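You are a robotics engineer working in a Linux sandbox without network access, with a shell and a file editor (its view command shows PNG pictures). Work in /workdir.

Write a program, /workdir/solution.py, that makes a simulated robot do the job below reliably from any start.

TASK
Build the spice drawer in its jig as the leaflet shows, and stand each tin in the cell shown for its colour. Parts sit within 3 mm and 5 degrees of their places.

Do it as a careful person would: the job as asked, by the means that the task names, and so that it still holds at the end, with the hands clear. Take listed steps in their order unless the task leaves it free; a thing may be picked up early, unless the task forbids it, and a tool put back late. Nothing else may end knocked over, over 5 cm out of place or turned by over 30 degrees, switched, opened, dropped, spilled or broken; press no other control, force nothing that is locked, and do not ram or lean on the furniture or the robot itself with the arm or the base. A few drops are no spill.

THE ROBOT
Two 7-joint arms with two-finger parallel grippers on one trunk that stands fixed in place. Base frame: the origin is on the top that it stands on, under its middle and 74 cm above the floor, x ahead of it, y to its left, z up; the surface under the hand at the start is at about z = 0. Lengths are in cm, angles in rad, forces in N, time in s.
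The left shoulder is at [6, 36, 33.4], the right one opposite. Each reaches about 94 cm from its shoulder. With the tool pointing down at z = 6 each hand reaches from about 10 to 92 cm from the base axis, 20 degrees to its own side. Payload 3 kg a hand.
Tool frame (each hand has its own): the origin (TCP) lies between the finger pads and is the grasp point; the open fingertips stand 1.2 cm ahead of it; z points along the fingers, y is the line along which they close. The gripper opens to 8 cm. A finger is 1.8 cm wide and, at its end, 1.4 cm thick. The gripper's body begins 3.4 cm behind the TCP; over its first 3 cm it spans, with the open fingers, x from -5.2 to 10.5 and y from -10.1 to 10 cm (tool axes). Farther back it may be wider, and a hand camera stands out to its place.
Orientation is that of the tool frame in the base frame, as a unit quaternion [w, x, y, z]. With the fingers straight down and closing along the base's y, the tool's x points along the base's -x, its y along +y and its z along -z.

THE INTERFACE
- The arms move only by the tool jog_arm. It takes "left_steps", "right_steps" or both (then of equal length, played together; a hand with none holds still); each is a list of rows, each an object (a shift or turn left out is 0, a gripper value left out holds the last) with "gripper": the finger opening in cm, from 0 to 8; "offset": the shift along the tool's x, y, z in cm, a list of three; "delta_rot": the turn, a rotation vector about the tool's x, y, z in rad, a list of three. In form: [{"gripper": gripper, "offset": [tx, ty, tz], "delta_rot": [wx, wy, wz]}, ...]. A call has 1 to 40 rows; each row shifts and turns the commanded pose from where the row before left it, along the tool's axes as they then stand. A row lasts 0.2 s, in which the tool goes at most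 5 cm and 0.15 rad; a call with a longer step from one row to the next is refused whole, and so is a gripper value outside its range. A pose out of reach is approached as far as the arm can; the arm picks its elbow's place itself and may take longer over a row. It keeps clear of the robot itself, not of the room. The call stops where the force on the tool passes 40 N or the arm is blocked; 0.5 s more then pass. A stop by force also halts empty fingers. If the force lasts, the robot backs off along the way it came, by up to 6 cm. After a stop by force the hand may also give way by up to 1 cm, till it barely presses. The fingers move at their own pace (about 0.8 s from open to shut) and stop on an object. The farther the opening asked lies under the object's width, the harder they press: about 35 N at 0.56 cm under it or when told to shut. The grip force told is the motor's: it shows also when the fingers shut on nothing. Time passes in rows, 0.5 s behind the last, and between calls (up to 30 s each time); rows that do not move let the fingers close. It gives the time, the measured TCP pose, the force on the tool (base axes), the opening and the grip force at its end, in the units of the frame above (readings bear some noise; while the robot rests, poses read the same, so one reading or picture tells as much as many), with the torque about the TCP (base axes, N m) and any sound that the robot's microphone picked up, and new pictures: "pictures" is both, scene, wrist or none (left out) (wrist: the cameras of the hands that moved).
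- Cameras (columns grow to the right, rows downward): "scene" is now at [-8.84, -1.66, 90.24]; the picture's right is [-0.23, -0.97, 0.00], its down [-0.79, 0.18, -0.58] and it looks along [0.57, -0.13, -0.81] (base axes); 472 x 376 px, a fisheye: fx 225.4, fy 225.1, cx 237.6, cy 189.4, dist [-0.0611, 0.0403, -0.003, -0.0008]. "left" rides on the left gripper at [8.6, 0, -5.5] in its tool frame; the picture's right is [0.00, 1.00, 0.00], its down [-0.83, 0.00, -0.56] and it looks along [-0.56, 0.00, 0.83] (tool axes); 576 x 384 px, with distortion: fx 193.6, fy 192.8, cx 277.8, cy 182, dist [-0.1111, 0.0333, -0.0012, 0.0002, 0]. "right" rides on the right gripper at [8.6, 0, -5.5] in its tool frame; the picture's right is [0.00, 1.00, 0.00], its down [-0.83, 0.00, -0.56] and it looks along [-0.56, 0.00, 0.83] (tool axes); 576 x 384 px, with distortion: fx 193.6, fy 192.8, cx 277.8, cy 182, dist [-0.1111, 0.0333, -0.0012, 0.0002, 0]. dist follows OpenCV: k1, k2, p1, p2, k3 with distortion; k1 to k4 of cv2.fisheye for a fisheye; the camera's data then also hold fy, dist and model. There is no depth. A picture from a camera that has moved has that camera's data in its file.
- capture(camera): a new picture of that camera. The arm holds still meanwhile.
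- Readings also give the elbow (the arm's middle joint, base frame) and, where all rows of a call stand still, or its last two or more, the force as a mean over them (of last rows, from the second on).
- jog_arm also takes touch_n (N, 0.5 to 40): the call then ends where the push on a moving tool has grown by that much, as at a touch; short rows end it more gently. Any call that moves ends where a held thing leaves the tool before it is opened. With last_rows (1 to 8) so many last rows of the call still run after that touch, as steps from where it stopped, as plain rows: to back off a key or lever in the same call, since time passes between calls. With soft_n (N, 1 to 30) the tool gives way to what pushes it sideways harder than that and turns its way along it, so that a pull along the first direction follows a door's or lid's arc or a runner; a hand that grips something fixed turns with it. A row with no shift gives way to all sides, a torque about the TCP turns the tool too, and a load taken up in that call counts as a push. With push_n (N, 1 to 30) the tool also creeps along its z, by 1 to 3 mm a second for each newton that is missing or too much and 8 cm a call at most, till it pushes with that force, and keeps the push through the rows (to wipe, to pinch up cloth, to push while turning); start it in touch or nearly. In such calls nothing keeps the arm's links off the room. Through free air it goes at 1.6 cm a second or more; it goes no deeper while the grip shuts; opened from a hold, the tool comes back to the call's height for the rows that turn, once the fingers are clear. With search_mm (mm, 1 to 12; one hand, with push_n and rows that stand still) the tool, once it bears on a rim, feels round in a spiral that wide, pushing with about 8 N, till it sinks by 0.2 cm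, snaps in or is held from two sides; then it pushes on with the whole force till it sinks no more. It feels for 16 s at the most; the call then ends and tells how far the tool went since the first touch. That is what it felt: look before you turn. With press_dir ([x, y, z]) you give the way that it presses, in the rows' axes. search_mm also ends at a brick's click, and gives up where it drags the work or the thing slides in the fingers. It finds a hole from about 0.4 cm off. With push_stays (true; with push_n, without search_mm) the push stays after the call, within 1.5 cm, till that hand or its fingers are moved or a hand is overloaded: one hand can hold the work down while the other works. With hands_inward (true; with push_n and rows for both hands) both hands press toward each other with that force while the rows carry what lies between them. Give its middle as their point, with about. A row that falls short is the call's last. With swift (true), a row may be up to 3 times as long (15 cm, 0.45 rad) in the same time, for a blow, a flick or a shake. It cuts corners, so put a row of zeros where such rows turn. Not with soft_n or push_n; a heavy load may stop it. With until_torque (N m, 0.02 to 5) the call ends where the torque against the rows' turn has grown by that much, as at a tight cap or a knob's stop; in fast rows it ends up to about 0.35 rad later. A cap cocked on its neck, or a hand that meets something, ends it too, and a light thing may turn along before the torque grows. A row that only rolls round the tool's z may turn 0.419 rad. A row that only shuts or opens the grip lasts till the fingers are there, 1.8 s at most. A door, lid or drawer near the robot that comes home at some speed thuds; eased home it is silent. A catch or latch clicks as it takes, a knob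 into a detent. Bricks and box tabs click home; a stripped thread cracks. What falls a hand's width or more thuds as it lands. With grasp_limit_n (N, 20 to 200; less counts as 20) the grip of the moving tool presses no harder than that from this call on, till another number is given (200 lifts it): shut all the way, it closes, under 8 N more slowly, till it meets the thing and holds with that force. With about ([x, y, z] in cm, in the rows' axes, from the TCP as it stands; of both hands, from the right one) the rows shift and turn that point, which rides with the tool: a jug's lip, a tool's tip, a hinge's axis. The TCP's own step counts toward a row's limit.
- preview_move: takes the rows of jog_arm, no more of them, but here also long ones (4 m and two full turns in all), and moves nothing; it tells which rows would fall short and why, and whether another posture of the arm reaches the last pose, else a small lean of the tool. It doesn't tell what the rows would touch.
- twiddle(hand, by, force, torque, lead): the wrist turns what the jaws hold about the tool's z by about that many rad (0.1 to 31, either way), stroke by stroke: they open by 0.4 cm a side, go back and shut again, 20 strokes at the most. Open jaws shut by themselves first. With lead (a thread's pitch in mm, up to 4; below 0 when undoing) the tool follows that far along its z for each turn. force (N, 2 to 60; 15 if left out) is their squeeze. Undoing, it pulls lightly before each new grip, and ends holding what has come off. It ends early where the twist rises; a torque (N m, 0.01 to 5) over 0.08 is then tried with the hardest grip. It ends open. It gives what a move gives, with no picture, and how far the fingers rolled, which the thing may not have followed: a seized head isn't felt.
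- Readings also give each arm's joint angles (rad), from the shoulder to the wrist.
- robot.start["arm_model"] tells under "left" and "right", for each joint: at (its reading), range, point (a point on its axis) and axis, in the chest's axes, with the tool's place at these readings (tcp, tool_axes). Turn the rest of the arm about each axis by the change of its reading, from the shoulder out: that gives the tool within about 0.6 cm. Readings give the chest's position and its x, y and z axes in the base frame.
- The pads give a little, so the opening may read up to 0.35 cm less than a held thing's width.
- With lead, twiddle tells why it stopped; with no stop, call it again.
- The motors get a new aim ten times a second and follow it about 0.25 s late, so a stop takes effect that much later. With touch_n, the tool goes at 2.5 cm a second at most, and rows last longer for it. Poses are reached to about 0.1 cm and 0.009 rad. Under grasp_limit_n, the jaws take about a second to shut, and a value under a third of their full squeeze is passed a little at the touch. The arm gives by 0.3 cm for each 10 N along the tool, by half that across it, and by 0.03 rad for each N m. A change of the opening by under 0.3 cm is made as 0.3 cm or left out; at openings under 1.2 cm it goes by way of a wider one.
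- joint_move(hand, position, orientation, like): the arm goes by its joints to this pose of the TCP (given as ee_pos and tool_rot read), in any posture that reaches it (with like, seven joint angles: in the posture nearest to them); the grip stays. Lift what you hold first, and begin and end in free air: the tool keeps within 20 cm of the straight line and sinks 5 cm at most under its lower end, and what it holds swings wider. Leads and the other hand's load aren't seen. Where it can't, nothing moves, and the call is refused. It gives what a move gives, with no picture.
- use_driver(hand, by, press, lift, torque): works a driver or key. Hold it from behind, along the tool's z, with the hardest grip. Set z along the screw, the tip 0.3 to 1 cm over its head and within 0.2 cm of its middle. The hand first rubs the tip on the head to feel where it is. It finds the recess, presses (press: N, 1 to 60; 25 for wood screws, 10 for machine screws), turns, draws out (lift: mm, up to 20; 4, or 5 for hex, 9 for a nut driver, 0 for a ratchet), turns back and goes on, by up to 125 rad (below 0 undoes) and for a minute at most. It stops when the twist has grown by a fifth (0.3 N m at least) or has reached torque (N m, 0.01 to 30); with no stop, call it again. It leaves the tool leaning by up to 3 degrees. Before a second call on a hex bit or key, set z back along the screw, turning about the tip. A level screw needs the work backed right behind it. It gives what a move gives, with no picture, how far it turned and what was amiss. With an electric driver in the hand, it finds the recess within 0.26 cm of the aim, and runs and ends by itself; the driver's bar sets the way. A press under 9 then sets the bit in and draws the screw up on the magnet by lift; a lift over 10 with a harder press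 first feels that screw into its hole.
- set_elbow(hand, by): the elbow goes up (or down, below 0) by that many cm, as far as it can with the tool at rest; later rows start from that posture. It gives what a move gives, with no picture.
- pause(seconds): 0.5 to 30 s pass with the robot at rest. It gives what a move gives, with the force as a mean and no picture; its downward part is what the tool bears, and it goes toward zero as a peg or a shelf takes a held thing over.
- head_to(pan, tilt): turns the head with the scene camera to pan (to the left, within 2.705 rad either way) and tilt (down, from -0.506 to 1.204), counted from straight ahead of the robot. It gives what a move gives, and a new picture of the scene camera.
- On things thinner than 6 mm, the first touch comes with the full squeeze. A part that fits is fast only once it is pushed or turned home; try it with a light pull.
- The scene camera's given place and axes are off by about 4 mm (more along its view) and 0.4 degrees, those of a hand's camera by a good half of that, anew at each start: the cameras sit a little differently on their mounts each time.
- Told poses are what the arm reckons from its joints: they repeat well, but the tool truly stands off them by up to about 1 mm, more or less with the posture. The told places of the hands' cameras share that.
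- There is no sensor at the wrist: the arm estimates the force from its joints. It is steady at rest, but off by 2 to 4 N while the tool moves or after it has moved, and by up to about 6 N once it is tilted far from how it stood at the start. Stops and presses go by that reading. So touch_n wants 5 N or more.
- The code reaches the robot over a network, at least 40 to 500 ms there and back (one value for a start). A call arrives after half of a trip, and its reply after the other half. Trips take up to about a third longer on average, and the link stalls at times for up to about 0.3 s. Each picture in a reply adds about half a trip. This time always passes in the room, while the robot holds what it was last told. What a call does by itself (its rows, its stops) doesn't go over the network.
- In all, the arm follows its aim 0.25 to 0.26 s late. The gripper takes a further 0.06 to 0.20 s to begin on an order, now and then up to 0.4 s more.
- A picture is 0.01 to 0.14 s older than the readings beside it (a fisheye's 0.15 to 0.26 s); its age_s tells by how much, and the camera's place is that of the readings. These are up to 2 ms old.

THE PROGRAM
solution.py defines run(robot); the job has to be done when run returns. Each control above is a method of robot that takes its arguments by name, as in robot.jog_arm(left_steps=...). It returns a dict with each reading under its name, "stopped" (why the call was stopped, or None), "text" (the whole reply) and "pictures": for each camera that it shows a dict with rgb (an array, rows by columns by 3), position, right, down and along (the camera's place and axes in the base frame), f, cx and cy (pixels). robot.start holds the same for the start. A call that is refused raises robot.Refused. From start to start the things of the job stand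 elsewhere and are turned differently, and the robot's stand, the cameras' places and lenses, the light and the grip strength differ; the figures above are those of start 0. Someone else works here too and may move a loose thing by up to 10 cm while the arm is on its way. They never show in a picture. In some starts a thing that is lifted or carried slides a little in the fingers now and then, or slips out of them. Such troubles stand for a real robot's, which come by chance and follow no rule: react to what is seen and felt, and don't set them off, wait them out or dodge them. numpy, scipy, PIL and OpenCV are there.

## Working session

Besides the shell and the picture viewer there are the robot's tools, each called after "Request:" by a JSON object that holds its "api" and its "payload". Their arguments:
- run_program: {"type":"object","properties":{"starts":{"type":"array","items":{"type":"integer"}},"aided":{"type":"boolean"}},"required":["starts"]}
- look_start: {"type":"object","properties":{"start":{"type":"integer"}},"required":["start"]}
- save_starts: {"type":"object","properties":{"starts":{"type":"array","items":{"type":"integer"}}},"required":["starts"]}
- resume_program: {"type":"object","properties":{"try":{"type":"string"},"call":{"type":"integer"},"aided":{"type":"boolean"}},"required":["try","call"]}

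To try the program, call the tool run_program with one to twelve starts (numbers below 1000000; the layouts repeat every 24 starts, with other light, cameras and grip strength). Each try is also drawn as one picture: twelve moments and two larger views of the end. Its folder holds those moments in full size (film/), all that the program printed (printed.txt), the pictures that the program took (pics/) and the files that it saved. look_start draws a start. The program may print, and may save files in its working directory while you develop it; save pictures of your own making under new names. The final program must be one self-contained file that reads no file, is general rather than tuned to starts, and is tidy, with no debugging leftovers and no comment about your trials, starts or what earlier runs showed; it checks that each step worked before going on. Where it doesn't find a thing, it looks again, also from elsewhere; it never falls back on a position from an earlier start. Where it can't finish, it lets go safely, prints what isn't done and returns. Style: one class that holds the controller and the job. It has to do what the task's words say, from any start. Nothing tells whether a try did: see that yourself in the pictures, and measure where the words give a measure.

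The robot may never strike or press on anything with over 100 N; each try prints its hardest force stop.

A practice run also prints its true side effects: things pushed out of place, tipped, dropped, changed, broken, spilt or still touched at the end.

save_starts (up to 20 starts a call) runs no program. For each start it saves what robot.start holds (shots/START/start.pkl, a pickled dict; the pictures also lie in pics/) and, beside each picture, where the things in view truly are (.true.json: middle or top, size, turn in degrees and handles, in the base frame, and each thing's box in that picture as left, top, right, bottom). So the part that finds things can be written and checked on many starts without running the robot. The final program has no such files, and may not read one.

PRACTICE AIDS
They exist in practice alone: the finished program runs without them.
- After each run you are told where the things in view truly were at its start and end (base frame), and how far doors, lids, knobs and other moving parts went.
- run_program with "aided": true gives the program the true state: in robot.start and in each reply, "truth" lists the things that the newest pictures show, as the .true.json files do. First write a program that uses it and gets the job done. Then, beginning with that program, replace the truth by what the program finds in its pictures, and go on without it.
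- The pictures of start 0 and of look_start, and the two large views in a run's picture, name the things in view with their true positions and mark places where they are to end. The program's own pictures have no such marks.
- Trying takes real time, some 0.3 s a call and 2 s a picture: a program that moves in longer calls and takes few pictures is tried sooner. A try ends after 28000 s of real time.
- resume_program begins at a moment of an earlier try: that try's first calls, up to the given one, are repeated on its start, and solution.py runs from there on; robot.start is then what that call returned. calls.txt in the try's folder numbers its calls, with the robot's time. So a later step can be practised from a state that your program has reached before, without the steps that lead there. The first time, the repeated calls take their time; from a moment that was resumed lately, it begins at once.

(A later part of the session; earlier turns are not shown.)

```bash
cd /workdir && cat src/a_head.py src/b_vision.py src/c_kit.py
```

```text
"""Build the spice drawer in its jig and stand the tins in their cells. Lengths in cm, angles in rad."""
import re
from itertools import islice, product
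from types import SimpleNamespace as Record

import cv2
import numpy as np
from scipy.ndimage import gaussian_filter1d, maximum_filter
from scipy.optimize import linear_sum_assignment
from scipy.spatial import cKDTree
from scipy.spatial.transform import Rotation


# ---------------------------------------------------------------- poses (4 x 4 matrices)

def pose(place=(0, 0, 0), turn=(0, 0, 0)):
    T = np.eye(4)
    T[:3, :3] = cv2.Rodrigues(np.array(turn, float))[0]
    T[:3, 3] = place
    return T


def inverse(T):
    S = np.eye(4)
    S[:3, :3] = T[:3, :3].T
    S[:3, 3] = -T[:3, :3].T @ T[:3, 3]
    return S


def carry(T, points):
    return np.asarray(points, float) @ T[:3, :3].T + T[:3, 3]


def turn_of(T):
    return Rotation.from_matrix(T[:3, :3]).as_rotvec()


def yaw_of(T):
    return float(np.arctan2(-T[0, 1], T[1, 1]))


def wrap(angle):
    return (angle + np.pi) % (2 * np.pi) - np.pi


def downward(place=(0, 0, 0), yaw=0.0, pitch=0.0):
    """Tool pose with the fingers down; a positive pitch tips them away from the camera's side."""
    return pose(place, (0, 0, yaw)) @ pose(turn=(0, np.pi - pitch, 0))


def shifted(T, by):
    return pose(by) @ T


# ---------------------------------------------------------------- shapes, and frames that carry them

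def within(points, boxes):
    p = points[..., None, :]
    return ((p > boxes[:, :, 0]) & (p < boxes[:, :, 1])).all(-1).any(-1)


def merged_blocks(full, planes):
    """A few boxes that cover the full cells of a grid."""
    left, blocks = full.copy(), []
    while left.any():
        low = np.argwhere(left)[0]
        high = low + 1
        for a in range(3):
            while high[a] < full.shape[a] and full[tuple(map(slice, low, high + np.eye(3, dtype=int)[a]))].all():
                high[a] += 1
        left[tuple(map(slice, low, high))] = False
        blocks.append([(planes[a][low[a]], planes[a][high[a]]) for a in range(3)])
    return np.array(blocks)


def make_shape(solids, cuts=(), vague=(), spacing=0.2):
    """Boxes (x0, x1, y0, y1, z0, z1) less some cuts: the solid blocks, and points along the edges.

    Tiny edges, and those inside the vague boxes, are only roughly known and are left out."""
    solids, cuts, vague = (np.sort(np.array(b, float).reshape(-1, 3, 2)) for b in (solids, cuts, vague))
    planes = [np.unique(np.r_[solids, cuts][:, a].round(3)) for a in range(3)]
    centres = np.stack(np.meshgrid(*[(p[1:] + p[:-1]) / 2 for p in planes], indexing='ij'), -1)
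    full = within(centres, solids) & ~within(centres, cuts)
    points, axes, lines = [], [], []
    for a in range(3):
        b, c = (a + 1) % 3, (a + 2) % 3
        cells = np.pad(full, 1).transpose(a, b, c)[1:-1]
        corner = cells[:, 1:, 1:] ^ cells[:, :-1, 1:] ^ cells[:, 1:, :-1] ^ cells[:, :-1, :-1]
        for j, k in zip(*np.nonzero(corner.any(0))):
            for low, high in planes[a][np.flatnonzero(np.diff(np.r_[0, corner[:, j, k], 0]))].reshape(-1, 2):
                p = np.empty((max(3, int((high - low) / spacing) - 1), 3))
                p[:, a] = np.linspace(low, high, len(p) + 2)[1:-1]
                p[:, b], p[:, c] = planes[b][j], planes[c][k]
                p = p[~within(p, vague) & (high - low > 0.2)]
                points.append(p)
                axes.append(np.tile(np.eye(3)[a], (len(p), 1)))
                lines.append(np.full(len(p), len(lines)))
    points, axes, lines = map(np.concatenate, (points, axes, lines))
    return Record(blocks=merged_blocks(full, planes), points=points, axes=axes, lines=lines)


def crosswise(shape):
    """The shape without the edges that run along its x."""
    keep = np.abs(shape.axes[:, 0]) < 0.9
    return Record(blocks=shape.blocks, points=shape.points[keep], axes=shape.axes[keep], lines=shape.lines[keep])


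def make_play(sigma=0.0):
    """How far a frame stands off its supposed pose (shift, turn), and how far it may."""
    return Record(off=np.zeros(6), sigma=np.zeros(6) + sigma)


def make_frame(local, parent=None, play=None, shape=None):
    return Record(local=local, parent=parent, play=play or make_play(), shape=shape)


def relative(frame):
    return frame.local @ pose(frame.play.off[:3], frame.play.off[3:])


def world(frame):
    return world(frame.parent) @ relative(frame) if frame.parent else relative(frame)


def rebase(frame, sigma=None):
    """Take the frame's present pose as its supposed one."""
    frame.local, frame.play.off = relative(frame), np.zeros(6)
    if sigma is not None:
        frame.play.sigma = np.zeros(6) + sigma


def chain(frame):
    return [frame] + chain(frame.parent) if frame else []


def hides(body, eye, points):
    """Which of the points the body hides from the eye."""
    back = inverse(world(body))
    eye = carry(back, eye)
    way = carry(back, points) - eye
    way[np.abs(way) < 1e-9] = 1e-9
    slabs = (body.shape.blocks + [0.01, -0.01] - eye[:, None]) / way[:, None, :, None]
    enter, leave = slabs.min(-1).max(-1), slabs.max(-1).min(-1)
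    return ((enter < leave) & (leave > 0) & (enter < 1)).any(1)


# ---------------------------------------------------------------- pictures

def told_pose(picture):
    T = pose(picture['position'])
    T[:3, :3] = Rotation.from_matrix(np.c_[picture['right'], picture['down'], picture['along']]).as_matrix()
    return T


def make_view(picture, camera, tool=None):
    """A picture with its camera's frame, the bodies to match in it, and the screens that only stand in the way."""
    return Record(rgb=picture['rgb'].astype(np.float32), camera=camera, tool=tool, bodies=[],
                  screens=[tool] if tool else [], fisheye=picture.get('model') == 'fisheye',
                  focal=np.array([picture['f'], picture.get('fy', picture['f'])]),
                  centre=np.array([picture['cx'], picture['cy']]), dist=np.array(picture['dist'], float))


def eye_of(view):
    return world(view.camera)[:3, 3]


def project(view, points):
    x, y, z = np.moveaxis(carry(inverse(world(view.camera)), points), -1, 0)
    if view.fisheye:
        r = np.hypot(x, y) + 1e-9
        angle = np.minimum(np.arctan2(r, z), 1.5)
        gain = angle * np.polyval(np.r_[view.dist[::-1], 1], angle ** 2) / r
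        return np.stack([x * gain, y * gain], -1) * view.focal + view.centre
    k1, k2, p1, p2, k3 = view.dist
    z = np.maximum(z, 0.2 * np.hypot(x, y) + 1e-6)
    x, y = x / z, y / z
    r2 = x * x + y * y
    gain = 1 + r2 * (k1 + r2 * (k2 + r2 * k3))
    return np.stack([x * gain + 2 * p1 * x * y + p2 * (r2 + 2 * x * x),
                     y * gain + 2 * p2 * x * y + p1 * (r2 + 2 * y * y)], -1) * view.focal + view.centre


def sample(image, pixels):
    """The image's values at an array of pixel places."""
    flat = pixels.reshape(-1, 2).astype(np.float32)
    grid = np.pad(flat, ((0, 1024 - len(flat) % 1024), (0, 0))).reshape(-1, 1024, 2)
    values = cv2.remap(image, grid, None, cv2.INTER_LINEAR, borderMode=cv2.BORDER_REPLICATE)
    return values.reshape(-1, image.shape[2])[:len(flat)].reshape(*pixels.shape[:-1], image.shape[2])


def in_picture(view, pixels):
    inside = ((pixels > 4) & (pixels < np.array(view.rgb.shape[1::-1]) - 5)).all(-1)
    if view.fisheye:
        inside &= np.linalg.norm((pixels - view.centre) / view.focal, axis=-1) < 0.98
    return inside


def sees(view, points):
    seen, eye = in_picture(view, project(view, points)), eye_of(view)
    for body in view.bodies + view.screens:
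        seen[seen] = ~hides(body, eye, points[seen])
    return seen


def edge_normals(view, points, axes):
    """Where edge points lie in the picture, and the direction across the edge there."""
    pixels = project(view, points)
    along = project(view, points + 0.01 * axes) - pixels
    along /= np.linalg.norm(along, axis=-1, keepdims=True) + 1e-12
    return pixels, along[..., ::-1] * [1, -1]


def visible_edges(view, gap=2.5, pitch=5):
    """For each body the edge points in sight that no like edge runs close to: points, directions, line numbers."""
    found = []
    for body in view.bodies:
        T = world(body)
        points, axes = carry(T, body.shape.points), body.shape.axes @ T[:3, :3].T
        rays = points - eye_of(view)
        broadside = np.abs((rays * axes).sum(1)) < 0.96 * np.linalg.norm(rays, axis=1)
        index = np.flatnonzero(sees(view, points) & broadside)
        found.append((index, *edge_normals(view, points[index], axes[index])))
    pixels, normals = (np.concatenate([f[i] for f in found]) for i in (1, 2))
    i, j = cKDTree(pixels).query_pairs(gap + 2.5, output_type='ndarray').T
    apart = np.abs(((pixels[j] - pixels[i]) * normals[i]).sum(1))
    close = (apart > 0.7) & (apart < gap) & (np.abs((normals[i] * normals[j]).sum(1)) > 0.9)
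    alone = ~np.isin(np.arange(len(pixels)), np.r_[i[close], j[close]])
    edges = []
    for body, (index, pixels, _) in zip(view.bodies, found):
        keep, alone = alone[:len(index)], alone[len(index):]
        cells = np.c_[body.shape.lines[index], pixels // pitch][keep]
        index = index[keep][np.unique(cells, axis=0, return_index=True)[1]]
        edges.append((body.shape.points[index], body.shape.axes[index], body.shape.lines[index]))
    return edges


def snap(view, pixels, normals, reach):
    """The offset along each normal to the likeliest colour step, and how far to trust it (0 to 1)."""
    steps = np.arange(-reach - 3, reach + 3.01, 0.5)
    normals = normals[:, None, None]
    across = pixels[:, None, None] + normals * steps[:, None, None]
    strip = sample(view.rgb, across + normals[..., ::-1] * [1, -1] * np.array([[-1.5], [0], [1.5]])).mean(2)
    slope = 2 * np.linalg.norm(gaussian_filter1d(strip, 1.6, axis=1, order=1, mode='nearest'), axis=-1)
    clear = slope / (0.025 * strip.mean((1, 2)) + 1.5)[:, None]
    peak = (slope >= np.roll(slope, 1, 1)) & (slope >= np.roll(slope, -1, 1)) & (np.abs(steps) <= reach)
    best = (peak * np.sqrt(clear) * np.exp(-(steps / reach) ** 2)).argmax(1).clip(1, len(steps) - 2)
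    row = np.arange(len(pixels))
    before, top, after = (slope[row, best + k] for k in (-1, 0, 1))
    offset = steps[best] + 0.25 * ((after - before) / np.maximum(2 * top - before - after, 1e-6)).clip(-1, 1)
    return offset, peak[row, best] * ((clear[row, best] - 0.6) / 2).clip(0, 1)


def slopes_of(view, blur):
    """The picture's colour gradients, in units of what just shows as an edge."""
    image = cv2.GaussianBlur(view.rgb, (0, 0), blur)
    unit = (0.025 * cv2.GaussianBlur(image.mean(-1), (0, 0), 3) + 1.5)[..., None] * 8 / max(blur, 1)
    return [cv2.Sobel(image, cv2.CV_32F, a, 1 - a) / unit for a in (1, 0)]


def support(view, points, axes, slopes):
    """For each edge point whether the picture shows an edge there that runs its way (1) or across it (-1)."""
    pixels, normals = edge_normals(view, points, axes)
    du, dv = (sample(s, pixels) for s in slopes)
    across = np.linalg.norm(du * normals[..., :1] + dv * normals[..., 1:], axis=-1)
    along = np.linalg.norm(du * normals[..., 1:] - dv * normals[..., :1], axis=-1)
    return in_picture(view, pixels) * (across - along) / (np.hypot(across, along) + 1)


def grid(*ranges):
    return np.stack(np.meshgrid(*ranges, indexing='ij'), -1).reshape(-1, len(ranges)).astype(float)


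def span(half, step):
    return np.arange(-round(half / step), round(half / step) + 1) * step


def search(views, body, offsets, blur=1.3, handle=None, sigma=1000.0):
    """Move the body, by its own frame or one that carries it, by that one of the offsets (shift, turn) at which its
    edges show best. Offsets beyond sigma need clear evidence."""
    handle = handle or body
    T, turns = world(handle), Rotation.from_rotvec(offsets[:, 3:]).as_matrix().transpose(0, 2, 1)
    inner, total = inverse(T) @ world(body), -0.4 * np.log1p(((offsets / sigma) ** 2).sum(1))
    for view in views:
        points, axes, lines = next(e for b, e in zip(view.bodies, visible_edges(view, 1, 7)) if b is body)
        points, axes, slopes = carry(inner, points), axes @ inner[:3, :3].T, slopes_of(view, blur)
        for part in np.array_split(np.arange(len(offsets)), 1 + len(offsets) * len(points) // 300000):
            total[part] += support(view, carry(T, points @ turns[part] + offsets[part, None, :3]),
                                   axes @ turns[part] @ T[:3, :3].T, slopes) @ np.bincount(lines)[lines] ** -0.5
    best = offsets[total.argmax()]
    rebase(handle)
    handle.local = handle.local @ pose(best[:3], best[3:])


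def fit(views, plays, reaches=(4, 3, 2)):
    """Adjust the plays till the bodies' edges lie on those in the views. Leaves each body's share of found edges."""
    plays = list({id(play): play for play in plays}.values())
    slots = {id(play): slice(6 * k, 6 * k + 6) for k, play in enumerate(plays)}
    prior = np.concatenate([np.maximum(play.sigma, 1e-6) for play in plays]) ** -2.0
    for reach in reaches:
        matches = []
        for view in views:
            for body, (points, axes, lines) in zip(view.bodies, visible_edges(view)):
                body.hits = []
                if len(points):
                    T = world(body)
                    pixels, normals = edge_normals(view, carry(T, points), axes @ T[:3, :3].T)
                    offset, trust = snap(view, pixels, normals, reach)
                    crowd = 1 + np.bincount(lines)[lines] / 6
                    matches.append((view, body, points, pixels + normals * offset[:, None], normals, trust, crowd))
        for last in (False, False, True):
            H, g = np.diag(prior), -prior * np.concatenate([play.off for play in plays])
            for view, body, points, goals, normals, trust, crowd in matches:
                points = carry(world(body), points)
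                pixels = project(view, points)
                miss = ((goals - pixels) * normals).sum(1)
                rate = ((project(view, points + 0.001 * np.eye(3)[:, None]) - pixels) * normals).sum(-1).T / 0.001
                J = np.zeros((len(points), len(prior)))
                for sign, frames in ((1, chain(body)), (-1, chain(view.camera))):
                    for frame in (f for f in frames if id(f.play) in slots):
                        T = world(frame)
                        J[:, slots[id(frame.play)]] += sign * np.c_[
                            rate @ T[:3, :3] @ pose(turn=-frame.play.off[3:])[:3, :3],
                            np.cross(points - T[:3, 3], rate) @ T[:3, :3]]
                weight = 2 * trust / crowd / (1 + (miss / (0.35 * reach)) ** 2)
                H += J.T @ (J * weight[:, None])
                g += J.T @ (weight * miss)
                if last:
                    body.hits.extend((np.abs(miss) < 1.2) & (trust > 0.15))
            step = np.linalg.solve(H, g)
            for play in plays:
                play.off += step[slots[id(play)]]
    spread = np.sqrt(np.diag(np.linalg.inv(H)))
    for play in plays:
        play.error = spread[slots[id(play)]]


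def found_share(*bodies):
    hits = [hit for body in bodies for hit in body.hits]
    return sum(hits) / max(len(hits), 15)


# ---------------------------------------------------------------- the kit
# The jig's frame lies on the table under the middle of the drawer front's inner face, x towards the back.
# A board's frame lies in the middle of its lower edge, x along it.

STRAIGHT_IN = [(0, -0.25, 0), (0, -1.25, 0)]
ONE_END_FIRST = [(-0.25, 0.05, 0.012), (-0.25, -0.35, 0.025), (0.12, -0.35, 0.025), (0.12, -0.75, 0), (0, -1.25, 0)]


def mirrored(*boxes):
    return list(boxes) + [(x0, x1, -y1, -y0, z0, z1) for x0, x1, y0, y1, z0, z1 in boxes]


def notches(places, y0, y1, z0, z1, half=0.35):
    return [(x - half, x + half, y0, y1, z0, z1) for x in places]


def divider_shape(half, slots, chamfered, mouth):
    """A divider whose top is chamfered to that distance on both sides of some places."""
    return make_shape([(-half, half, -0.3, 0.3, 0, 3.6)], slots + notches(chamfered, -0.3, 0.3, 3.45, 3.6, mouth),
                      vague=notches(np.add.outer(chamfered, (-mouth, mouth)).ravel(), -1, 1, 3.4, 3.5, 0.05))


def side_shape(inner):
    return make_shape([(-9.6, 10.4, -0.6, 0.6, 0, 5.2), (-10.4, -9.6, -0.3, 0.3, 0, 5.2)],
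                      notches((-4.3, 1.7, 8), 0, 0.6 * inner, 0, 5.2),
                      vague=[(7.4, 8.6, -1, 1, -1, 6), (-11, -9.61, -1, 1, -1, 6)])


def joined(a, b):
    return Record(lines=np.r_[a.lines, b.lines + a.lines.max() + 1],
                  **{key: np.r_[getattr(a, key), getattr(b, key)] for key in ('blocks', 'points', 'axes')})


def make_board(name, shape, racked, place, yaw=0.0, grip=0.0, entries=((6.0, 0),), way_in=STRAIGHT_IN, drop=0.0):
    """A board with its places in rack and drawer, and how it is handled.

    grip: where along it the fingers go. entries: the heights of its foot at which it meets slots, each with a shift
    along it that keeps its shoulder free. way_in: its shifts along and down, and its tilts, from just over a slot on.
    drop: how far over the floor the hand must leave it to stay off the drawer's front."""
    low, high = shape.blocks[:, :, 0].min(0), shape.blocks[:, :, 1].max(0)
    return Record(name=name, shape=shape, half=high[0], thick=high[1] - low[1], height=high[2],
                  racked=pose((*racked, RACK_FLOOR)), seated=pose((*place, FLOOR), (0, 0, yaw)),
                  grip=grip, entries=entries, way_in=way_in, drop=drop, frame=None, done=False)


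def make_boards():
    """The boards in the order of the leaflet."""
    across, groove_and_fork = -np.pi / 2, ((FRONT_TOP, 0.25), (3.7, -0.02))
    return [make_board('left side', LEFT_SIDE, (7.1, 21.5), (9.6, 15.3), grip=-1.0, entries=groove_and_fork),
            make_board('right side', RIGHT_SIDE, (7.1, 25.2), (9.6, -15.3), grip=-1.0, entries=groove_and_fork),
            make_board('back', BACK, (7.5, 28.9), (17.6, 0), across, way_in=ONE_END_FIRST),
            make_board('rear long divider', LONG, (7.5, 32.6), (11.3, 0), across),
            make_board('front long divider', LONG, (7.5, 36.3), (5.3, 0), across, drop=1.3)] + [
        make_board(f'short divider {k + 1}', SHORT, racked, (10.65, 6 * k - 9), grip=2.15, entries=((6.0, -0.1), (2.6, 0)))
        for k, racked in enumerate([(15.9, 40), (15.9, 43.7), (-1, 40), (-1, 43.7)])]


FLOOR, RACK_FLOOR, FRONT_TOP = 0.8, 0.6, 8.2
SLOTS = (-9, -3, 3, 9)
DRAWER = joined(make_shape([(0, 18.25, -15.9, 15.9, 0, FLOOR), (-1.6, 0, -17.5, 17.5, 0, FRONT_TOP)],
                           mirrored((-0.83, 0, 14.95, 15.65, FLOOR, FRONT_TOP))),
                make_shape([(-2.07, -1.6, -17.5, 17.5, 0, FRONT_TOP)]))
FIXTURES = make_shape([(-7.5, 22.5, 19.5, 45.5, 0, 2.1), (-5.5, -2.07, -2, 2, 2, 6)]
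                      + mirrored((18.1, 21.5, 13.6, 17.2, 0, 3.6)), spacing=50)
LEFT_SIDE, RIGHT_SIDE = side_shape(-1), side_shape(1)
BACK = make_shape([(-14.7, 14.7, -0.6, 0.6, 0, 5.2), (-15.25, 15.25, -0.3, 0.3, 0, 5.2)],
                  notches(SLOTS, -0.6, -0.05, 0, 5.2),
                  vague=[(14.6, 16, -1, 1, -1, 6), (-16, -14.6, -1, 1, -1, 6)])
LONG = divider_shape(15.23, notches(SLOTS, -0.3, 0.3, 1.77, 3.6), SLOTS, 0.5)
SHORT = divider_shape(6.7, notches((-5.35, 0.65), -0.3, 0.3, 0, 1.83), (-6.7, 6.7), 0.15)


def gripper_shape(opening):
    """What of the hand shows in its own camera, a little enlarged, in the tool's frame."""
    half = opening / 2
    return make_shape([(-3.4, 3.4, -10.2, 10.2, -9, -3.3)] + mirrored(
        (-1.1, 1.1, half - 0.02, half + 1.6, -1.2, 1.4), (-1.25, 1.25, half + 0.2, half + 2.3, -2.2, -1.2),
        (-1.25, 1.25, half + 0.2, half + 2.9, -3.3, -2.2)), spacing=50)


def colour_steps(view, points):
    """The colour steps along rows of points in the tool's frame, each scaled to under 1."""
    image = np.log(cv2.GaussianBlur(view.rgb, (0, 0), 0.8) + 12)
    steps = 30 * np.diff(sample(image, project(view, carry(world(view.tool), points))), axis=-2)
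    return steps / (np.linalg.norm(steps, axis=-1, keepdims=True) + 1)


def top_marks(board, view):
    """How the top of a held board shows in the hand's camera, along two rows."""
    ends = carry(relative(board.frame), grid((-board.half - 0.15, board.half + 0.15), [0], [board.height]))
    eye, top = relative(view.camera)[:3, 3], ends[:, 2].mean()
    xs = eye[0] - (top - eye[2]) * np.tan(np.arange(-0.15, 1.27, 0.005))
    xs = xs[(xs > ends[:, 0].min()) & (xs < ends[:, 0].max())]
    points = np.array([grid(xs, [side * board.thick], [top]) for side in (-0.3, 0.3)])
    return Record(points=points, steps=colour_steps(view, points), slid=0.0)


def slip_of(marks, view):
    """How a board has moved in the fingers since its marks were noted: along, down, and in tilt."""
    slips = grid(span(0.5, 0.05), span(0.7, 0.1) + 0.4, span(0.24, 0.01))
    x, y, z = np.moveaxis(marks.points, -1, 0)
    scores = -0.03 * np.log1p(((slips / (0.1, 0.05, 0.02)) ** 2).sum(1))
    for part in np.array_split(np.arange(len(slips)), 20):
        along, down, tilt = slips[part].T[:, :, None, None]
        c, s = np.cos(tilt), np.sin(tilt)
        steps = colour_steps(view, np.stack([along + c * x + s * z, y + 0 * c, down + c * z - s * x], -1))
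        scores[part] += (steps * marks.steps).sum(-1).clip(0).sum((1, 2)) / (marks.steps ** 2).sum()
    return slips[scores.argmax()]
```

```bash
cd /workdir && sed -n 225,285p src/g_job.py; cat src/d_tins.py src/e_leaflet.py src/f_arms.py
```

```text
        merits = [score + found_share(*[v.bodies[k] for v in views[1:]]) / 2 for k, (_, score) in enumerate(guesses)]
        frames = [frames[k] for k in np.argsort(merits)[::-1][:len(wanted)] if merits[k] > 0.55]
        if len(frames) < len(wanted):
            raise RuntimeError('not all tins are found')
        self.stage(views, frames)
        seen = tints([[tin_colour(view, frame) for frame in frames] for view in views])
        shown = tints([self.discs[wanted]])
        for k, choice in zip(wanted, linear_sum_assignment(((shown[:, None] - seen) ** 2).sum(-1))[1]):
            self.tins[k].frame = frames[choice]

    def survey(self):
        views = self.overview()
        self.find_jig(views)
        self.find_leaflet(views)
        self.calibrate(views)
        self.read_leaflet(views)
        self.find_tins(views)

    # ------------------------------------------------------------ boards

    def rack(self, board, x):
        """Suppose the board to stand upright in its lane, that far along."""
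        board.frame = make_frame(pose((x, *board.racked[1:3, 3])), self.jig, make_play(RACKED), board.shape)

    def grip_pose(self, board, along, pitch=0.0):
        T = world(board.frame)
        return downward(carry(T, (along, 0, board.height - 0.6)), yaw_of(T), pitch)

    def sight_racked(self, board, along, pitch=0.0):
        """Hover over a board in the rack and see where it stands. Gives the pose to grip it in."""
        hand = self.left
        self.grip(hand, board.thick + 1.4)
        self.travel(hand, shifted(self.grip_pose(board, along, pitch), (0, 0, 4.5)), 14)
        view, x = self.look(hand), relative(board.frame)[0, 3]
        for reach in (1.5, 10):
            self.rack(board, x)
            self.stage([view], [board.frame])
            search([view], board.frame, grid([0], span(0.25, 0.05), [0], [0], [0], [0]), 1.0)
            view.bodies = [make_frame(pose(), board.frame, shape=crosswise(board.shape))]
            search([view], view.bodies[0], grid(span(reach, 0.05), [0], [0], [0], [0], [0]), 1.0, board.frame, reach / 3)
            view.bodies = [board.frame]
            fit([view], [board.frame.play])
            if found_share(board.frame) > 0.45:
                return self.grip_pose(board, along, pitch)
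        raise RuntimeError(f'the {board.name} is not in its lane')

    def clasp(self, board, grip):
        hand = self.left
        self.move(hand, shifted(grip, (0, 0, 2.3)))
        if not self.move(hand, grip, step=0.5, touch_n=10):
            raise RuntimeError(f'the fingers met something at the {board.name}')
        if abs(self.grip(hand, 0) - board.thick) > 0.25:
            raise RuntimeError(f'the {board.name} is not between the fingers')

    def draw_out(self, board):
        """Slide a board that stands too near the shoulder along its lane till the upright hand reaches it."""
        hand, along = self.left, min(board.half - 1.4, 6.5)
        lane = world(board.frame)[:3, 0]
        start = carry(world(board.frame), (board.grip, 0, 0))
        by = next(d for d in np.arange(0, 20, 0.5) if np.linalg.norm((start + d * lane)[:2] - hand.shoulder) > 31)
        if by < 0.6:

# ---------------------------------------------------------------- tins

TIN_TOP, TIN_RADIUS, CAP_RADIUS = 6.9, 2.3, 1.9


def ring(radius, z, angles):
    return np.c_[radius * np.cos(angles), radius * np.sin(angles), np.full(len(angles), z)]


def tin_shape(step):
    """The edges that a tin shows to an eye in the direction of its x: rims, neck ring and outline."""
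    points, axes = [], []
    for radius, z, half in ((CAP_RADIUS - 0.03, TIN_TOP, 3.1), (TIN_RADIUS, 0, 1.0)):
        for angles in np.array_split(span(half, step / radius), round(half * 1.3)):
            points.append(ring(radius, z, angles))
            axes.append(ring(1, 0, angles + np.pi / 2))
    for radius, z, half in ((TIN_RADIUS, 2.5, 1.9), (CAP_RADIUS, 6.05, 0.5)):
        for y in (-radius, radius):
            points.append(grid([0], [y], z + span(half, step)))
            axes.append(np.tile([0, 0, 1.0], (len(points[-1]), 1)))
    blocks = [[(-r * a, r * a), (-r * b, r * b), (0.05, top)] for r, top in ((TIN_RADIUS, 4.7), (CAP_RADIUS, 6.85))
              for a, b in ((0.88, 0.35), (0.35, 0.88), (0.67, 0.67))]
    lines = np.repeat(np.arange(len(points)), [len(p) for p in points])
    return Record(points=np.concatenate(points), axes=np.concatenate(axes), lines=lines, blocks=np.array(blocks))


TIN, ROUGH_TIN = tin_shape(0.2), tin_shape(0.9)
TIN_SURFACE = np.concatenate([ring(radius, z, span(3, 0.3)) for radius, z in (
    (TIN_RADIUS, 3.5), (TIN_RADIUS, 4.8), (CAP_RADIUS, 6), (CAP_RADIUS, TIN_TOP), (0.8, TIN_TOP))])


def facing(view, tin):
    """The tin as a body for this view."""
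    x, y, _ = carry(inverse(world(tin)), eye_of(view))
    return make_frame(pose(turn=(0, 0, np.arctan2(y, x))), tin, shape=TIN)


def turned_to(eye, feet, vectors):
    """Vectors of the tin's shape, turned as the eye sees them on a tin at each of these feet."""
    way = eye[:2] - feet[:, :2]
    c, s = (way / np.linalg.norm(way, axis=1, keepdims=True).clip(1e-6)).T[:, :, None]
    x, y, z = vectors.T
    return np.stack([c * x - s * y, s * x + c * y, z + 0 * c], -1)


def tin_scores(view, feet):
    """How well a tin standing at each foot point would suit the picture; nan where its cap is out of sight."""
    eye, slopes = eye_of(view), slopes_of(view, 1.0)
    seen = np.flatnonzero(np.all([sees(view, feet + p) for p in ring(2, TIN_TOP, np.arange(4) * np.pi / 2)], 0))
    scores = np.full(len(feet), np.nan)
    rim = ROUGH_TIN.points[:, 2] == TIN_TOP
    for part in np.array_split(seen, 1 + len(seen) // 8000):
        points = turned_to(eye, feet[part], ROUGH_TIN.points) + feet[part, None]
        shown = support(view, points, turned_to(eye, feet[part], ROUGH_TIN.axes), slopes)
        slant = (np.linalg.norm(eye[:2] - feet[part, :2], axis=1) / (eye[2] - 3) * 1.5).clip(0, 1) / 2
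        scores[part] = shown[:, rim].mean(1) * (1 - slant) + shown[:, ~rim].mean(1) * slant
    return scores



def tin_map(views, xs, ys):
    """A grid of foot points, and how well a tin at each would suit all these views."""
    feet = grid(xs, ys, [0])
    scores = np.array([tin_scores(view, feet) for view in views]).reshape(len(views), len(xs), len(ys))
    seen = ~np.isnan(scores)
    scores = maximum_filter(np.nan_to_num(scores), (1, 3, 3))
    return feet, cv2.GaussianBlur(((scores * seen).sum(0) + 0.15) / (seen.sum(0) + 1), (0, 0), 0.7).ravel()


def peaks(feet, scores, count):
    """The best few foot points, no two closer than tins can stand, with their scores."""
    scores, found = scores.copy(), []
    for _ in range(count):
        found.append((feet[scores.argmax()], scores.max()))
        scores[np.linalg.norm(feet - found[-1][0], axis=1) < 4.4] = -1
    return found


def tin_colour(view, tin):
    """The median colour of the unlabelled bands of a tin's side, or nan where too little of them shows."""
    angles = span(0.8, 0.1)
    points = carry(world(facing(view, tin)), np.concatenate(
        [ring(TIN_RADIUS + 0.05, z, angles) for z in (0.6, 3.9, 4.2)] + [ring(CAP_RADIUS + 0.05, 6.1, angles)]))
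    points = points[sees(view, points)]
    return np.median(sample(view.rgb, project(view, points)), 0) if len(points) > 25 else np.full(3, np.nan)


# ---------------------------------------------------------------- the leaflet
# It leans back behind the jig. Its last panel shows the drawer from above, a coloured disc in each cell.

PAGE = make_shape([(0, 0.2, -21.1, 21.1, 0.35, 30.9)], spacing=0.5)
PAGE_LEAN = 0.52
PANEL = np.array([0, -10.1, 5.2])
CELLS = [(x, y) for x in (14.3, 8.3) for y in (12, 6, 0, -6, -12)]


def disc_colours(view, page):
    """The colour that the panel shows in each cell, sampled where the grid of discs is most colourful."""
    discs = PANEL + [(0, 0.273 * y, 0.28 * (x - 8.4)) for x, y in CELLS]
    spots = grid([0], span(0.9, 0.06), span(1.1, 0.06))[:, None, None] + discs[:, None] + ring(0.3, 0, range(6))[:, ::-1]
    colours = sample(view.rgb, project(view, carry(world(page), spots))).mean(2)
    logs = np.log(colours + 12)
    return colours[(logs - logs.mean(2, keepdims=True)).var(1).sum(1).argmax()]


def tints(colours):
    """From the colours of some things in some views (nan if unseen): their tints, free of each view's cast."""
    logs = np.log(np.array(colours, float) + 12)
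    casts = np.zeros((len(logs), 1, 3))
    for _ in range(10):
        own = np.nanmean(logs - casts, 0)
        casts = np.nanmean(logs - own, 1, keepdims=True)
    own -= own.mean(0)
    light = own.mean(1, keepdims=True)
    return np.c_[(own - light) / (np.std(own - light) + 0.01), 0.5 * light / (np.std(light) + 0.1)]


# ---------------------------------------------------------------- arms, and ways for them

CRUISE = 17.0
MOUNT_ERROR = (0.17, 0.17, 0.17, 0.003, 0.003, 0.003)
ARM_ERROR = (0.05, 0.05, 0.05, 0.0015, 0.0015, 0.0015)
ARM_JITTER = (0.01, 0.01, 0.01, 0.0004, 0.0004, 0.0004)


def make_hand(start, name):
    model, tool = start['arm_model'][name], pose(start[name + '_ee_pos'])
    tool[:3, :3] = Rotation.from_matrix(np.transpose(model['tool_axes'])).as_matrix()
    told = inverse(tool) @ told_pose(start['pictures'][name])
    return Record(name=name, side=1 if name == 'left' else -1, load=None, parked=False, told=told,
                  mount=make_frame(told, play=make_play(MOUNT_ERROR)),
                  shoulder=np.add(model['point'][0], start['chest position'])[:2])


def hand_room(opening):
    """The boxes that a hand and its wrist fill, in the tool's frame."""
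    half = opening / 2
    body = [(-3.2, 3.2, -10.3, 10.3, -16, -3.4), (-5.4, 10.8, -2.2, 2.2, -11, -4), (-5.5, 5.5, -5.5, 5.5, -28, -11)]
    fingers = mirrored((-0.9, 0.9, half, half + 1.5, -1.2, 1.2), (-1.1, 1.1, half, half + 2.8, -3.4, -1.2))
    return np.reshape(body + fingers, (-1, 3, 2))


def bounds(points):
    return np.c_[points.min(0), points.max(0)]


def surface(blocks, spacing=1.5):
    """Points all over the tops and sides of some boxes."""
    clouds = []
    for block in blocks:
        points = grid(*[np.linspace(low, high, int((high - low) / spacing) + 2) for low, high in block])
        clouds.append(points[(points == block[:, 1]).any(1) | (points[:, :2] == block[:2, 0]).any(1)])
    return np.concatenate(clouds)


def column(foot, top, radius):
    return np.concatenate([ring(radius, 0, span(3, 0.4)) + centre for centre in np.linspace(foot, top, 12)])


def clearance(cloud, room, T):
    """The gap between a cloud of points and the boxes of a room at that pose."""
    points = carry(inverse(T), cloud[np.abs(cloud - T[:3, 3]).max(1) < 30])[:, None]
    gaps = np.maximum(np.maximum(room[:, :, 0] - points, points - room[:, :, 1]), 0)
    return np.linalg.norm(gaps, axis=-1).min(initial=10)


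def polar(hand, T):
    """A tool pose about the hand's shoulder: radius, bearing, height, yaw off the bearing, pitch."""
    x, y = T[:2, 3] - hand.shoulder
    bearing, yaw, middle = np.arctan2(y, x), yaw_of(T), -hand.side * np.pi / 4
    pitch = np.arctan2(T[0, 2] * np.cos(yaw) + T[1, 2] * np.sin(yaw), -T[2, 2])
    return np.array([np.hypot(x, y), bearing, T[2, 3], middle + wrap(yaw - bearing - middle), pitch])


def from_polar(hand, radius, bearing, z, yaw, pitch):
    return downward((*(hand.shoulder + radius * np.array([np.cos(bearing), np.sin(bearing)])), z), yaw + bearing, pitch)


def strain(hand, T):
    """How awkward a pose is, by the wrist's place and twist: 0 at ease, about 1 at the arm's limits."""
    wrist, twist = carry(T, (0, 0, -20.7)), abs(polar(hand, T)[3] * hand.side + 0.5)
    own = np.linalg.norm(wrist - (*hand.shoulder, 33.4))
    other, mast = (np.linalg.norm(wrist[:2] - place) for place in (hand.shoulder * (1, -1), 0))
    return twist / 20 + max((35 - own) / 9, (own - 70) / 9, (33 - other) / 13, (17 - mast) / 7, (3 - wrist[0]) / 6,
                            (twist - 1.7) / 1.1, 0)


def sweep(hand, stops):
    """Closely spaced poses through some polar ones."""
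    poses = []
    for a, b in zip(stops, stops[1:]):
        count = int(np.ceil(np.linalg.norm((b - a) / (4, 4 / max(a[0], b[0]), 4, 0.13, 0.13))))
        poses += [from_polar(hand, *stop) for stop in np.linspace(a, b, count + 1)[1:]]
    return poses


def porch(hand, stop):
    """For a polar pose between the two arms' feet: the one in front of the robot by which it is entered and left."""
    T = from_polar(hand, *stop)
    x, y, _ = T[:3, 3]
    return polar(hand, shifted(T, (28 - x, np.clip(y, -10, 10) - y, 0))) if x < 20 and abs(y) < 30 else stop


def ways(hand, start, goal, room, cloud, height=CRUISE):
    """Ways up, around the shoulder and down again on which the room stays clear of the cloud."""
    a, b = polar(hand, start), polar(hand, goal)
    for z, radius in product((height, height + 8, 40), (None, 48, 36, 60)):
        over_a, over_b = (np.r_[p[:2], max(p[2], z), p[3:]] for p in (a, b))
        out_a, out_b = (porch(hand, p) for p in (over_a, over_b)) if apart(start, goal)[0] > 6 else (over_a, over_b)
        inner = [np.r_[radius, p[1:4], 0] for p in (out_a, out_b) if radius]
        across = sweep(hand, [over_a, out_a, *inner, out_b, over_b])
        margin = min([1.2] + [clearance(cloud, room, T) - 0.1 for T in across[:1] + across[-1:]])
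        if margin > 0 and all(clearance(cloud, room, T) > margin for T in across):
            yield sweep(hand, [a, over_a]) + across + sweep(hand, [over_b, b])[:-1] + [goal]


def rows_through(poses, step=4.5, turn=0.14):
    """The rows of jog_arm that lead from the first pose through the others, each making up for the last's rounding."""
    rows, reached = [], poses[0]
    for a, b in zip(poses, poses[1:]):
        change = inverse(a) @ b
        shift, spin = change[:3, 3], turn_of(change)
        count = int(max(np.linalg.norm(shift) / step, np.linalg.norm(spin) / turn)) + 1
        for part in np.linspace(0, 1, count + 1)[1:]:
            change = inverse(reached) @ a @ pose(part * shift, part * spin)
            rows.append({'offset': change[:3, 3].round(2).tolist(), 'delta_rot': turn_of(change).round(3).tolist()})
            reached = reached @ pose(*rows[-1].values())
    return rows


def apart(A, B):
    """How far two poses differ: in place, and in turn."""
    return np.linalg.norm(A[:3, 3] - B[:3, 3]), np.linalg.norm(turn_of(inverse(A) @ B))
```

```bash
cd /workdir && cat dev/spy.py dev/gather.py dev/tt.sh dev/rp.py dev/sh.py dev/ed.py; ls runs | tail -40
```

```text
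# ---- development wrapper
import pickle, traceback, time as _time, sys as _sys
np.set_printoptions(precision=2, suppress=True, linewidth=200)
LAST = [0]
_slip_of = slip_of
def slip_of(m, v):
    LAST[0] = _slip_of(m, v); return LAST[0]
class Spy:
    def __init__(s, robot):
        s.r = robot; s.start = robot.start; s.Refused = robot.Refused; s.log = []; s.n = 0; s.truth = None
    def __getattr__(s, name):
        def call(**kw):
            s.n += 1
            try: r = getattr(s.r, name)(**kw)
            except s.Refused as e:
                s.log.append((name, kw, str(e))); print('  REFUSED', name, e); raise
            s.log.append((name, kw, r))
            if 'truth' in r: s.truth = r['truth']
            if name == 'preview_move' and 'fall short' in r['text']: print('  #%d preview' % s.n, r['text'].split('(', 1)[1][:70])
            if r.get('stopped'):
                h = 'left' if 'left_steps' in kw else 'right'
                print('  #%d STOP' % s.n, r['stopped'][:110], r.get(h + '_ee_pos'), r.get(h + '_wrist_force'))
            if 'sound' in r['text'] or 'heard' in r['text']: print('  #%d SOUND' % s.n, [l for l in r['text'].split('\n') if 'sound' in l or 'heard' in l])
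            return r
        return call
def trace(job, spy):
    def wrap_(name, after):
        f = getattr(job, name)
        def g(*a, **k):
            r = f(*a, **k)
            try: after(r, *a, **k)
            except Exception: traceback.print_exc(file=_sys.stdout)
            return r
        setattr(job, name, g)
    def off(f): return np.r_[f.play.off[:3], 100 * f.play.off[3:]]
    def vec(T): return np.r_[T[:3, 3], 100 * turn_of(T)]
    def mnt(h): return vec(inverse(h.told) @ relative(h.mount))
    def truth(p):
        if not spy.truth: return ''
        t = min(spy.truth, key=lambda t: np.linalg.norm(np.array(t['centre'][:2]) - p[:2]))
        return 'T %s %s y%s t%s %s' % (t['name'][:7], t['centre'], t['yaw'], t['tilt'], t['foot_top_z'])
    H = {
     'survey': lambda r: print('#%d survey jig' % spy.n, world(job.jig)[:2, 3], '%.4f' % yaw_of(world(job.jig)), 'page', world(job.page.parent)[:2, 3], 'L', mnt(job.left), 'R', mnt(job.right), '\n   tins', *[world(t.frame)[:2, 3].round(1) for t in job.tins]),
     'sight_racked': lambda r, b, *a: print('#%d ==' % spy.n, b.name, 'racked', world(b.frame)[:3, 3], off(b.frame), 'share %.2f' % found_share(b.frame), truth(world(b.frame)[:3, 3])),
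     'sight_held': lambda r, h, V, B: print('  #%d held' % spy.n, len(V), off(h.load.frame)[[0, 2, 4]], 'mnt', off(h.mount)[:3], 'jig', off(job.jig), 'sh %.2f %.2f' % (r, found_share(*B)), 'tcp', job.tool(h)[:3, 3],
          *(['miss', vec(inverse(job.slot_pose(h.load)) @ world(V[-1].bodies[-1]))] if hasattr(h.load, 'seated') and B else [])),
     'sits_level': lambda r, b, v: None if r and not np.any(np.abs(LAST[0]) > (.11, .11, .015)) else print('     #%d slip %s' % (spy.n, r), LAST[0], 'tcp', job.tool(job.left)[:3, 3], '' if r else '!!'),
     'go_to_tin': lambda r, t: print('#%d NO GRIP' % spy.n, t.name) if not r else print('#%d PLAN' % spy.n, t.name, world(t.frame)[:2, 3], r[0].name, polar(*r), 'strain %.2f' % strain(*r), len(t.tried)),
     'carry_tin': lambda r, h, t, S: print('  #%d over' % spy.n, r, polar(h, job.tool(h))),
     'sight_tin': lambda r, h, t, *a: print('  #%d tin' % spy.n, r, h.name, world(t.frame)[:3, 3], 'score %.2f' % t.score, 'inJ', carry(inverse(world(job.jig)), world(t.frame)[:3, 3])[:2] - t.cell if a else '', truth(world(t.frame)[:3, 3])),
     'sight_held_tin': lambda r, h, B: print('     held at', relative(h.load.frame)[:3, 3], 'miss', (job.tool(h) @ relative(h.load.frame))[:3, 3] - job.cell_of(h.load)),
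     'insert': lambda r, b, n: print('  #%d INSERT' % spy.n, b.name, n, r),
     'enter': lambda r, b, e, n, V: print('  #%d ENTER' % spy.n, b.name, e, n, r, job.now['left_wrist_force']),
     'press_home': lambda r, b: print('  #%d seated' % spy.n, b.name, truth(world(b.frame)[:3, 3]), 't', job.now['time_s']),
    }
    for k, v in H.items():
        if hasattr(job, k): wrap_(k, v)
def run(robot):
    import contextlib, io
    live = not isinstance(robot, Spy); spy = Spy(robot) if live else robot
    job = Job(spy); trace(job, spy); t0 = _time.process_time(); globals()['JOB'] = job
    out = open('trace.txt', 'w', buffering=1) if live else _sys.stdout
    last = ''
    with contextlib.redirect_stdout(out):
        try: globals().get('script', Job.run)(job)
        except Exception as e: traceback.print_exc(file=_sys.stdout); last = repr(e)
    print('END', sum(t.done for t in job.boards), sum(t.done for t in job.tins), 'cpu %.0f' % (_time.process_time() - t0), last)
    if live:
        for name, kw, r in spy.log:
            if isinstance(r, dict):
                for p in r.get('pictures', {}).values(): p['rgb'] = cv2.imencode('.png', p['rgb'])[1]
        pickle.dump((robot.start, spy.log), open('log.pkl', 'wb'))
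def script(job):
    spy = job.robot; sites = []
    def site(thing):
        p = thing.lost[:3, 3]; V = []
        hand = job.left if p[1] > -8 else job.right
        for dx, dy, yaw in ((0, 0, 0), (0, -9, .7), (0, 9, -.7), (12, 0, 0)):
            try:
                b = np.arctan2(*(p[:2] - hand.shoulder)[::-1]); job.grip(hand, 0)
                V.append(job.look_from(hand, downward((p[0] + dx + 2, p[1] + dy, 24), b + yaw, -.25)))
            except RuntimeError as e: print('view', e)
        sites.append((thing.name, thing.lost, V, spy.truth, job.jig, job.page, [(t.name, t.frame, t.done) for t in job.boards + job.tins]))
        for v in V: v.bodies = v.screens = []; v.rgb = v.rgb.astype(np.uint8)
        pickle.dump(sites, open('sites.pkl', 'wb'))
    job.survey()
    for board in job.boards if not globals().get('TINS_ONLY') else []:
        try: job.mount_board(board)
        except RuntimeError as e:
            print('#%d TROUBLE' % spy.n, e)
            if not board.frame: site(board)
            raise
    for tin in job.tins:
        for k in range(4):
            try:
                if not tin.done: job.move_tin(tin)
            except RuntimeError as e:
                print('#%d TROUBLE' % spy.n, e)
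                if job.left.load or job.right.load: raise
                for t in job.tins:
                    if not t.frame and not t.done:
                        site(t)
                        if 'stood' in str(e): job.find_tins(job.overview())
                        else: t.done = True; t.frame = None
#!/bin/bash
# brief trace
grep -h "INSERT.*False\|ENTER.*False\|STOP\|SOUND\|REFUSED\|preview\|Error\|!!" "$@" | sed 's/the force on the tool changed by as much as was asked; the commanded pose now l*i*/touch/; s/stopped in //; s/(left hand)/L/; s/(right hand)/R/' | cut -c1-170
"""offline replay: python -i rp.py RUN [stop_call]; replies are matched by order and kind"""
exec(open('/workdir/dev/ft.py').read())
exec(compile(open('/workdir/dev/spy.py').read(),'spy.py','exec'))
class Done(BaseException): pass
class Tape:
    class Refused(Exception): pass
    def __init__(s,run,stop=10**9):
        s.start,s.log=pickle.load(open(f'/workdir/runs/{run}/log.pkl','rb')); s.k=0; s.stop=stop
    def __getattr__(s,name):
        def call(**kw):
            if s.k>=min(len(s.log),s.stop): raise Done()
            n,_,r=s.log[s.k]
            if n!=name:
                print('DIVERGED at',s.k+1,n,name); raise Done()
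            s.k+=1
            if isinstance(r,str): raise s.Refused(r)
            for p in r.get('pictures',{}).values():
                if p['rgb'].ndim<3: p['rgb']=cv2.imdecode(p['rgb'],1)
            return r
        return call
FITS=[]
_fit=fit
def fit(views,plays,*a,**k):
    _fit(views,plays,*a,**k)
    if SNAP: FITS.append((SPY.n,[overlay(v,SNAP[0]) for v in views[-2:]]) if SPY.n>=SNAP[1] else (SPY.n,[]))
SNAP=None
def replay(name,stop=10**9,snap=None):
    global SPY,SNAP
    SNAP=snap; FITS.clear(); SPY=Spy(Tape(name,stop))
    try: run(SPY)
    except Done: pass
    return JOB
if sys.argv[0].endswith('rp.py'):
    replay(sys.argv[1],int(sys.argv[2]) if len(sys.argv)>2 else 10**9)
"""python dev/sh.py RUN scale cols call call ... : montage of raw pictures by call number"""
import sys,pickle,cv2,numpy as np; sys.path.insert(0,'/workdir/dev')
from mont import mont
st,log=pickle.load(open(f'/workdir/runs/{sys.argv[1]}/log.pkl','rb')); ims=[]
for k in sys.argv[4:]:
    for cam,p in log[int(k)-1][2]['pictures'].items():
        im=cv2.imdecode(p['rgb'],1)[...,::-1]
        im=np.ascontiguousarray(im if cam=='scene' else im[::-1,::-1])
        cv2.putText(im,k,(5,20),0,.6,(0,255,255),2); ims.append(im)
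mont(ims,int(sys.argv[3]),float(sys.argv[2]))
def sub(path,a,b,new):
    path='/workdir/src/'+path; s=open(path).read(); i=s.index(a); j=s.index(b,i+1) if b else len(s)
    open(path,'w').write(s[:i]+new+s[j:])
def rep(path,a,b):
    path='/workdir/src/'+path; s=open(path).read(); assert a in s,a; open(path,'w').write(s.replace(a,b))
012_start8
012_start9
013_start0
013_start17
013_start6
013_start8
014_start0
014_start6
014_start8
015_start13
015_start6
016_start0
016_start6
016_start8
017_start0
017_start6
017_start8
018_start17
018_start5
018_start6
018_start7
019_start7
019_start8
020_start8
021_start8
022_start8
023_start17
023_start18
023_start5
023_start7
023_start8
023_start9
024_start1
024_start15
024_start17
024_start2
024_start29
024_start7
024_start8
024_start9
```

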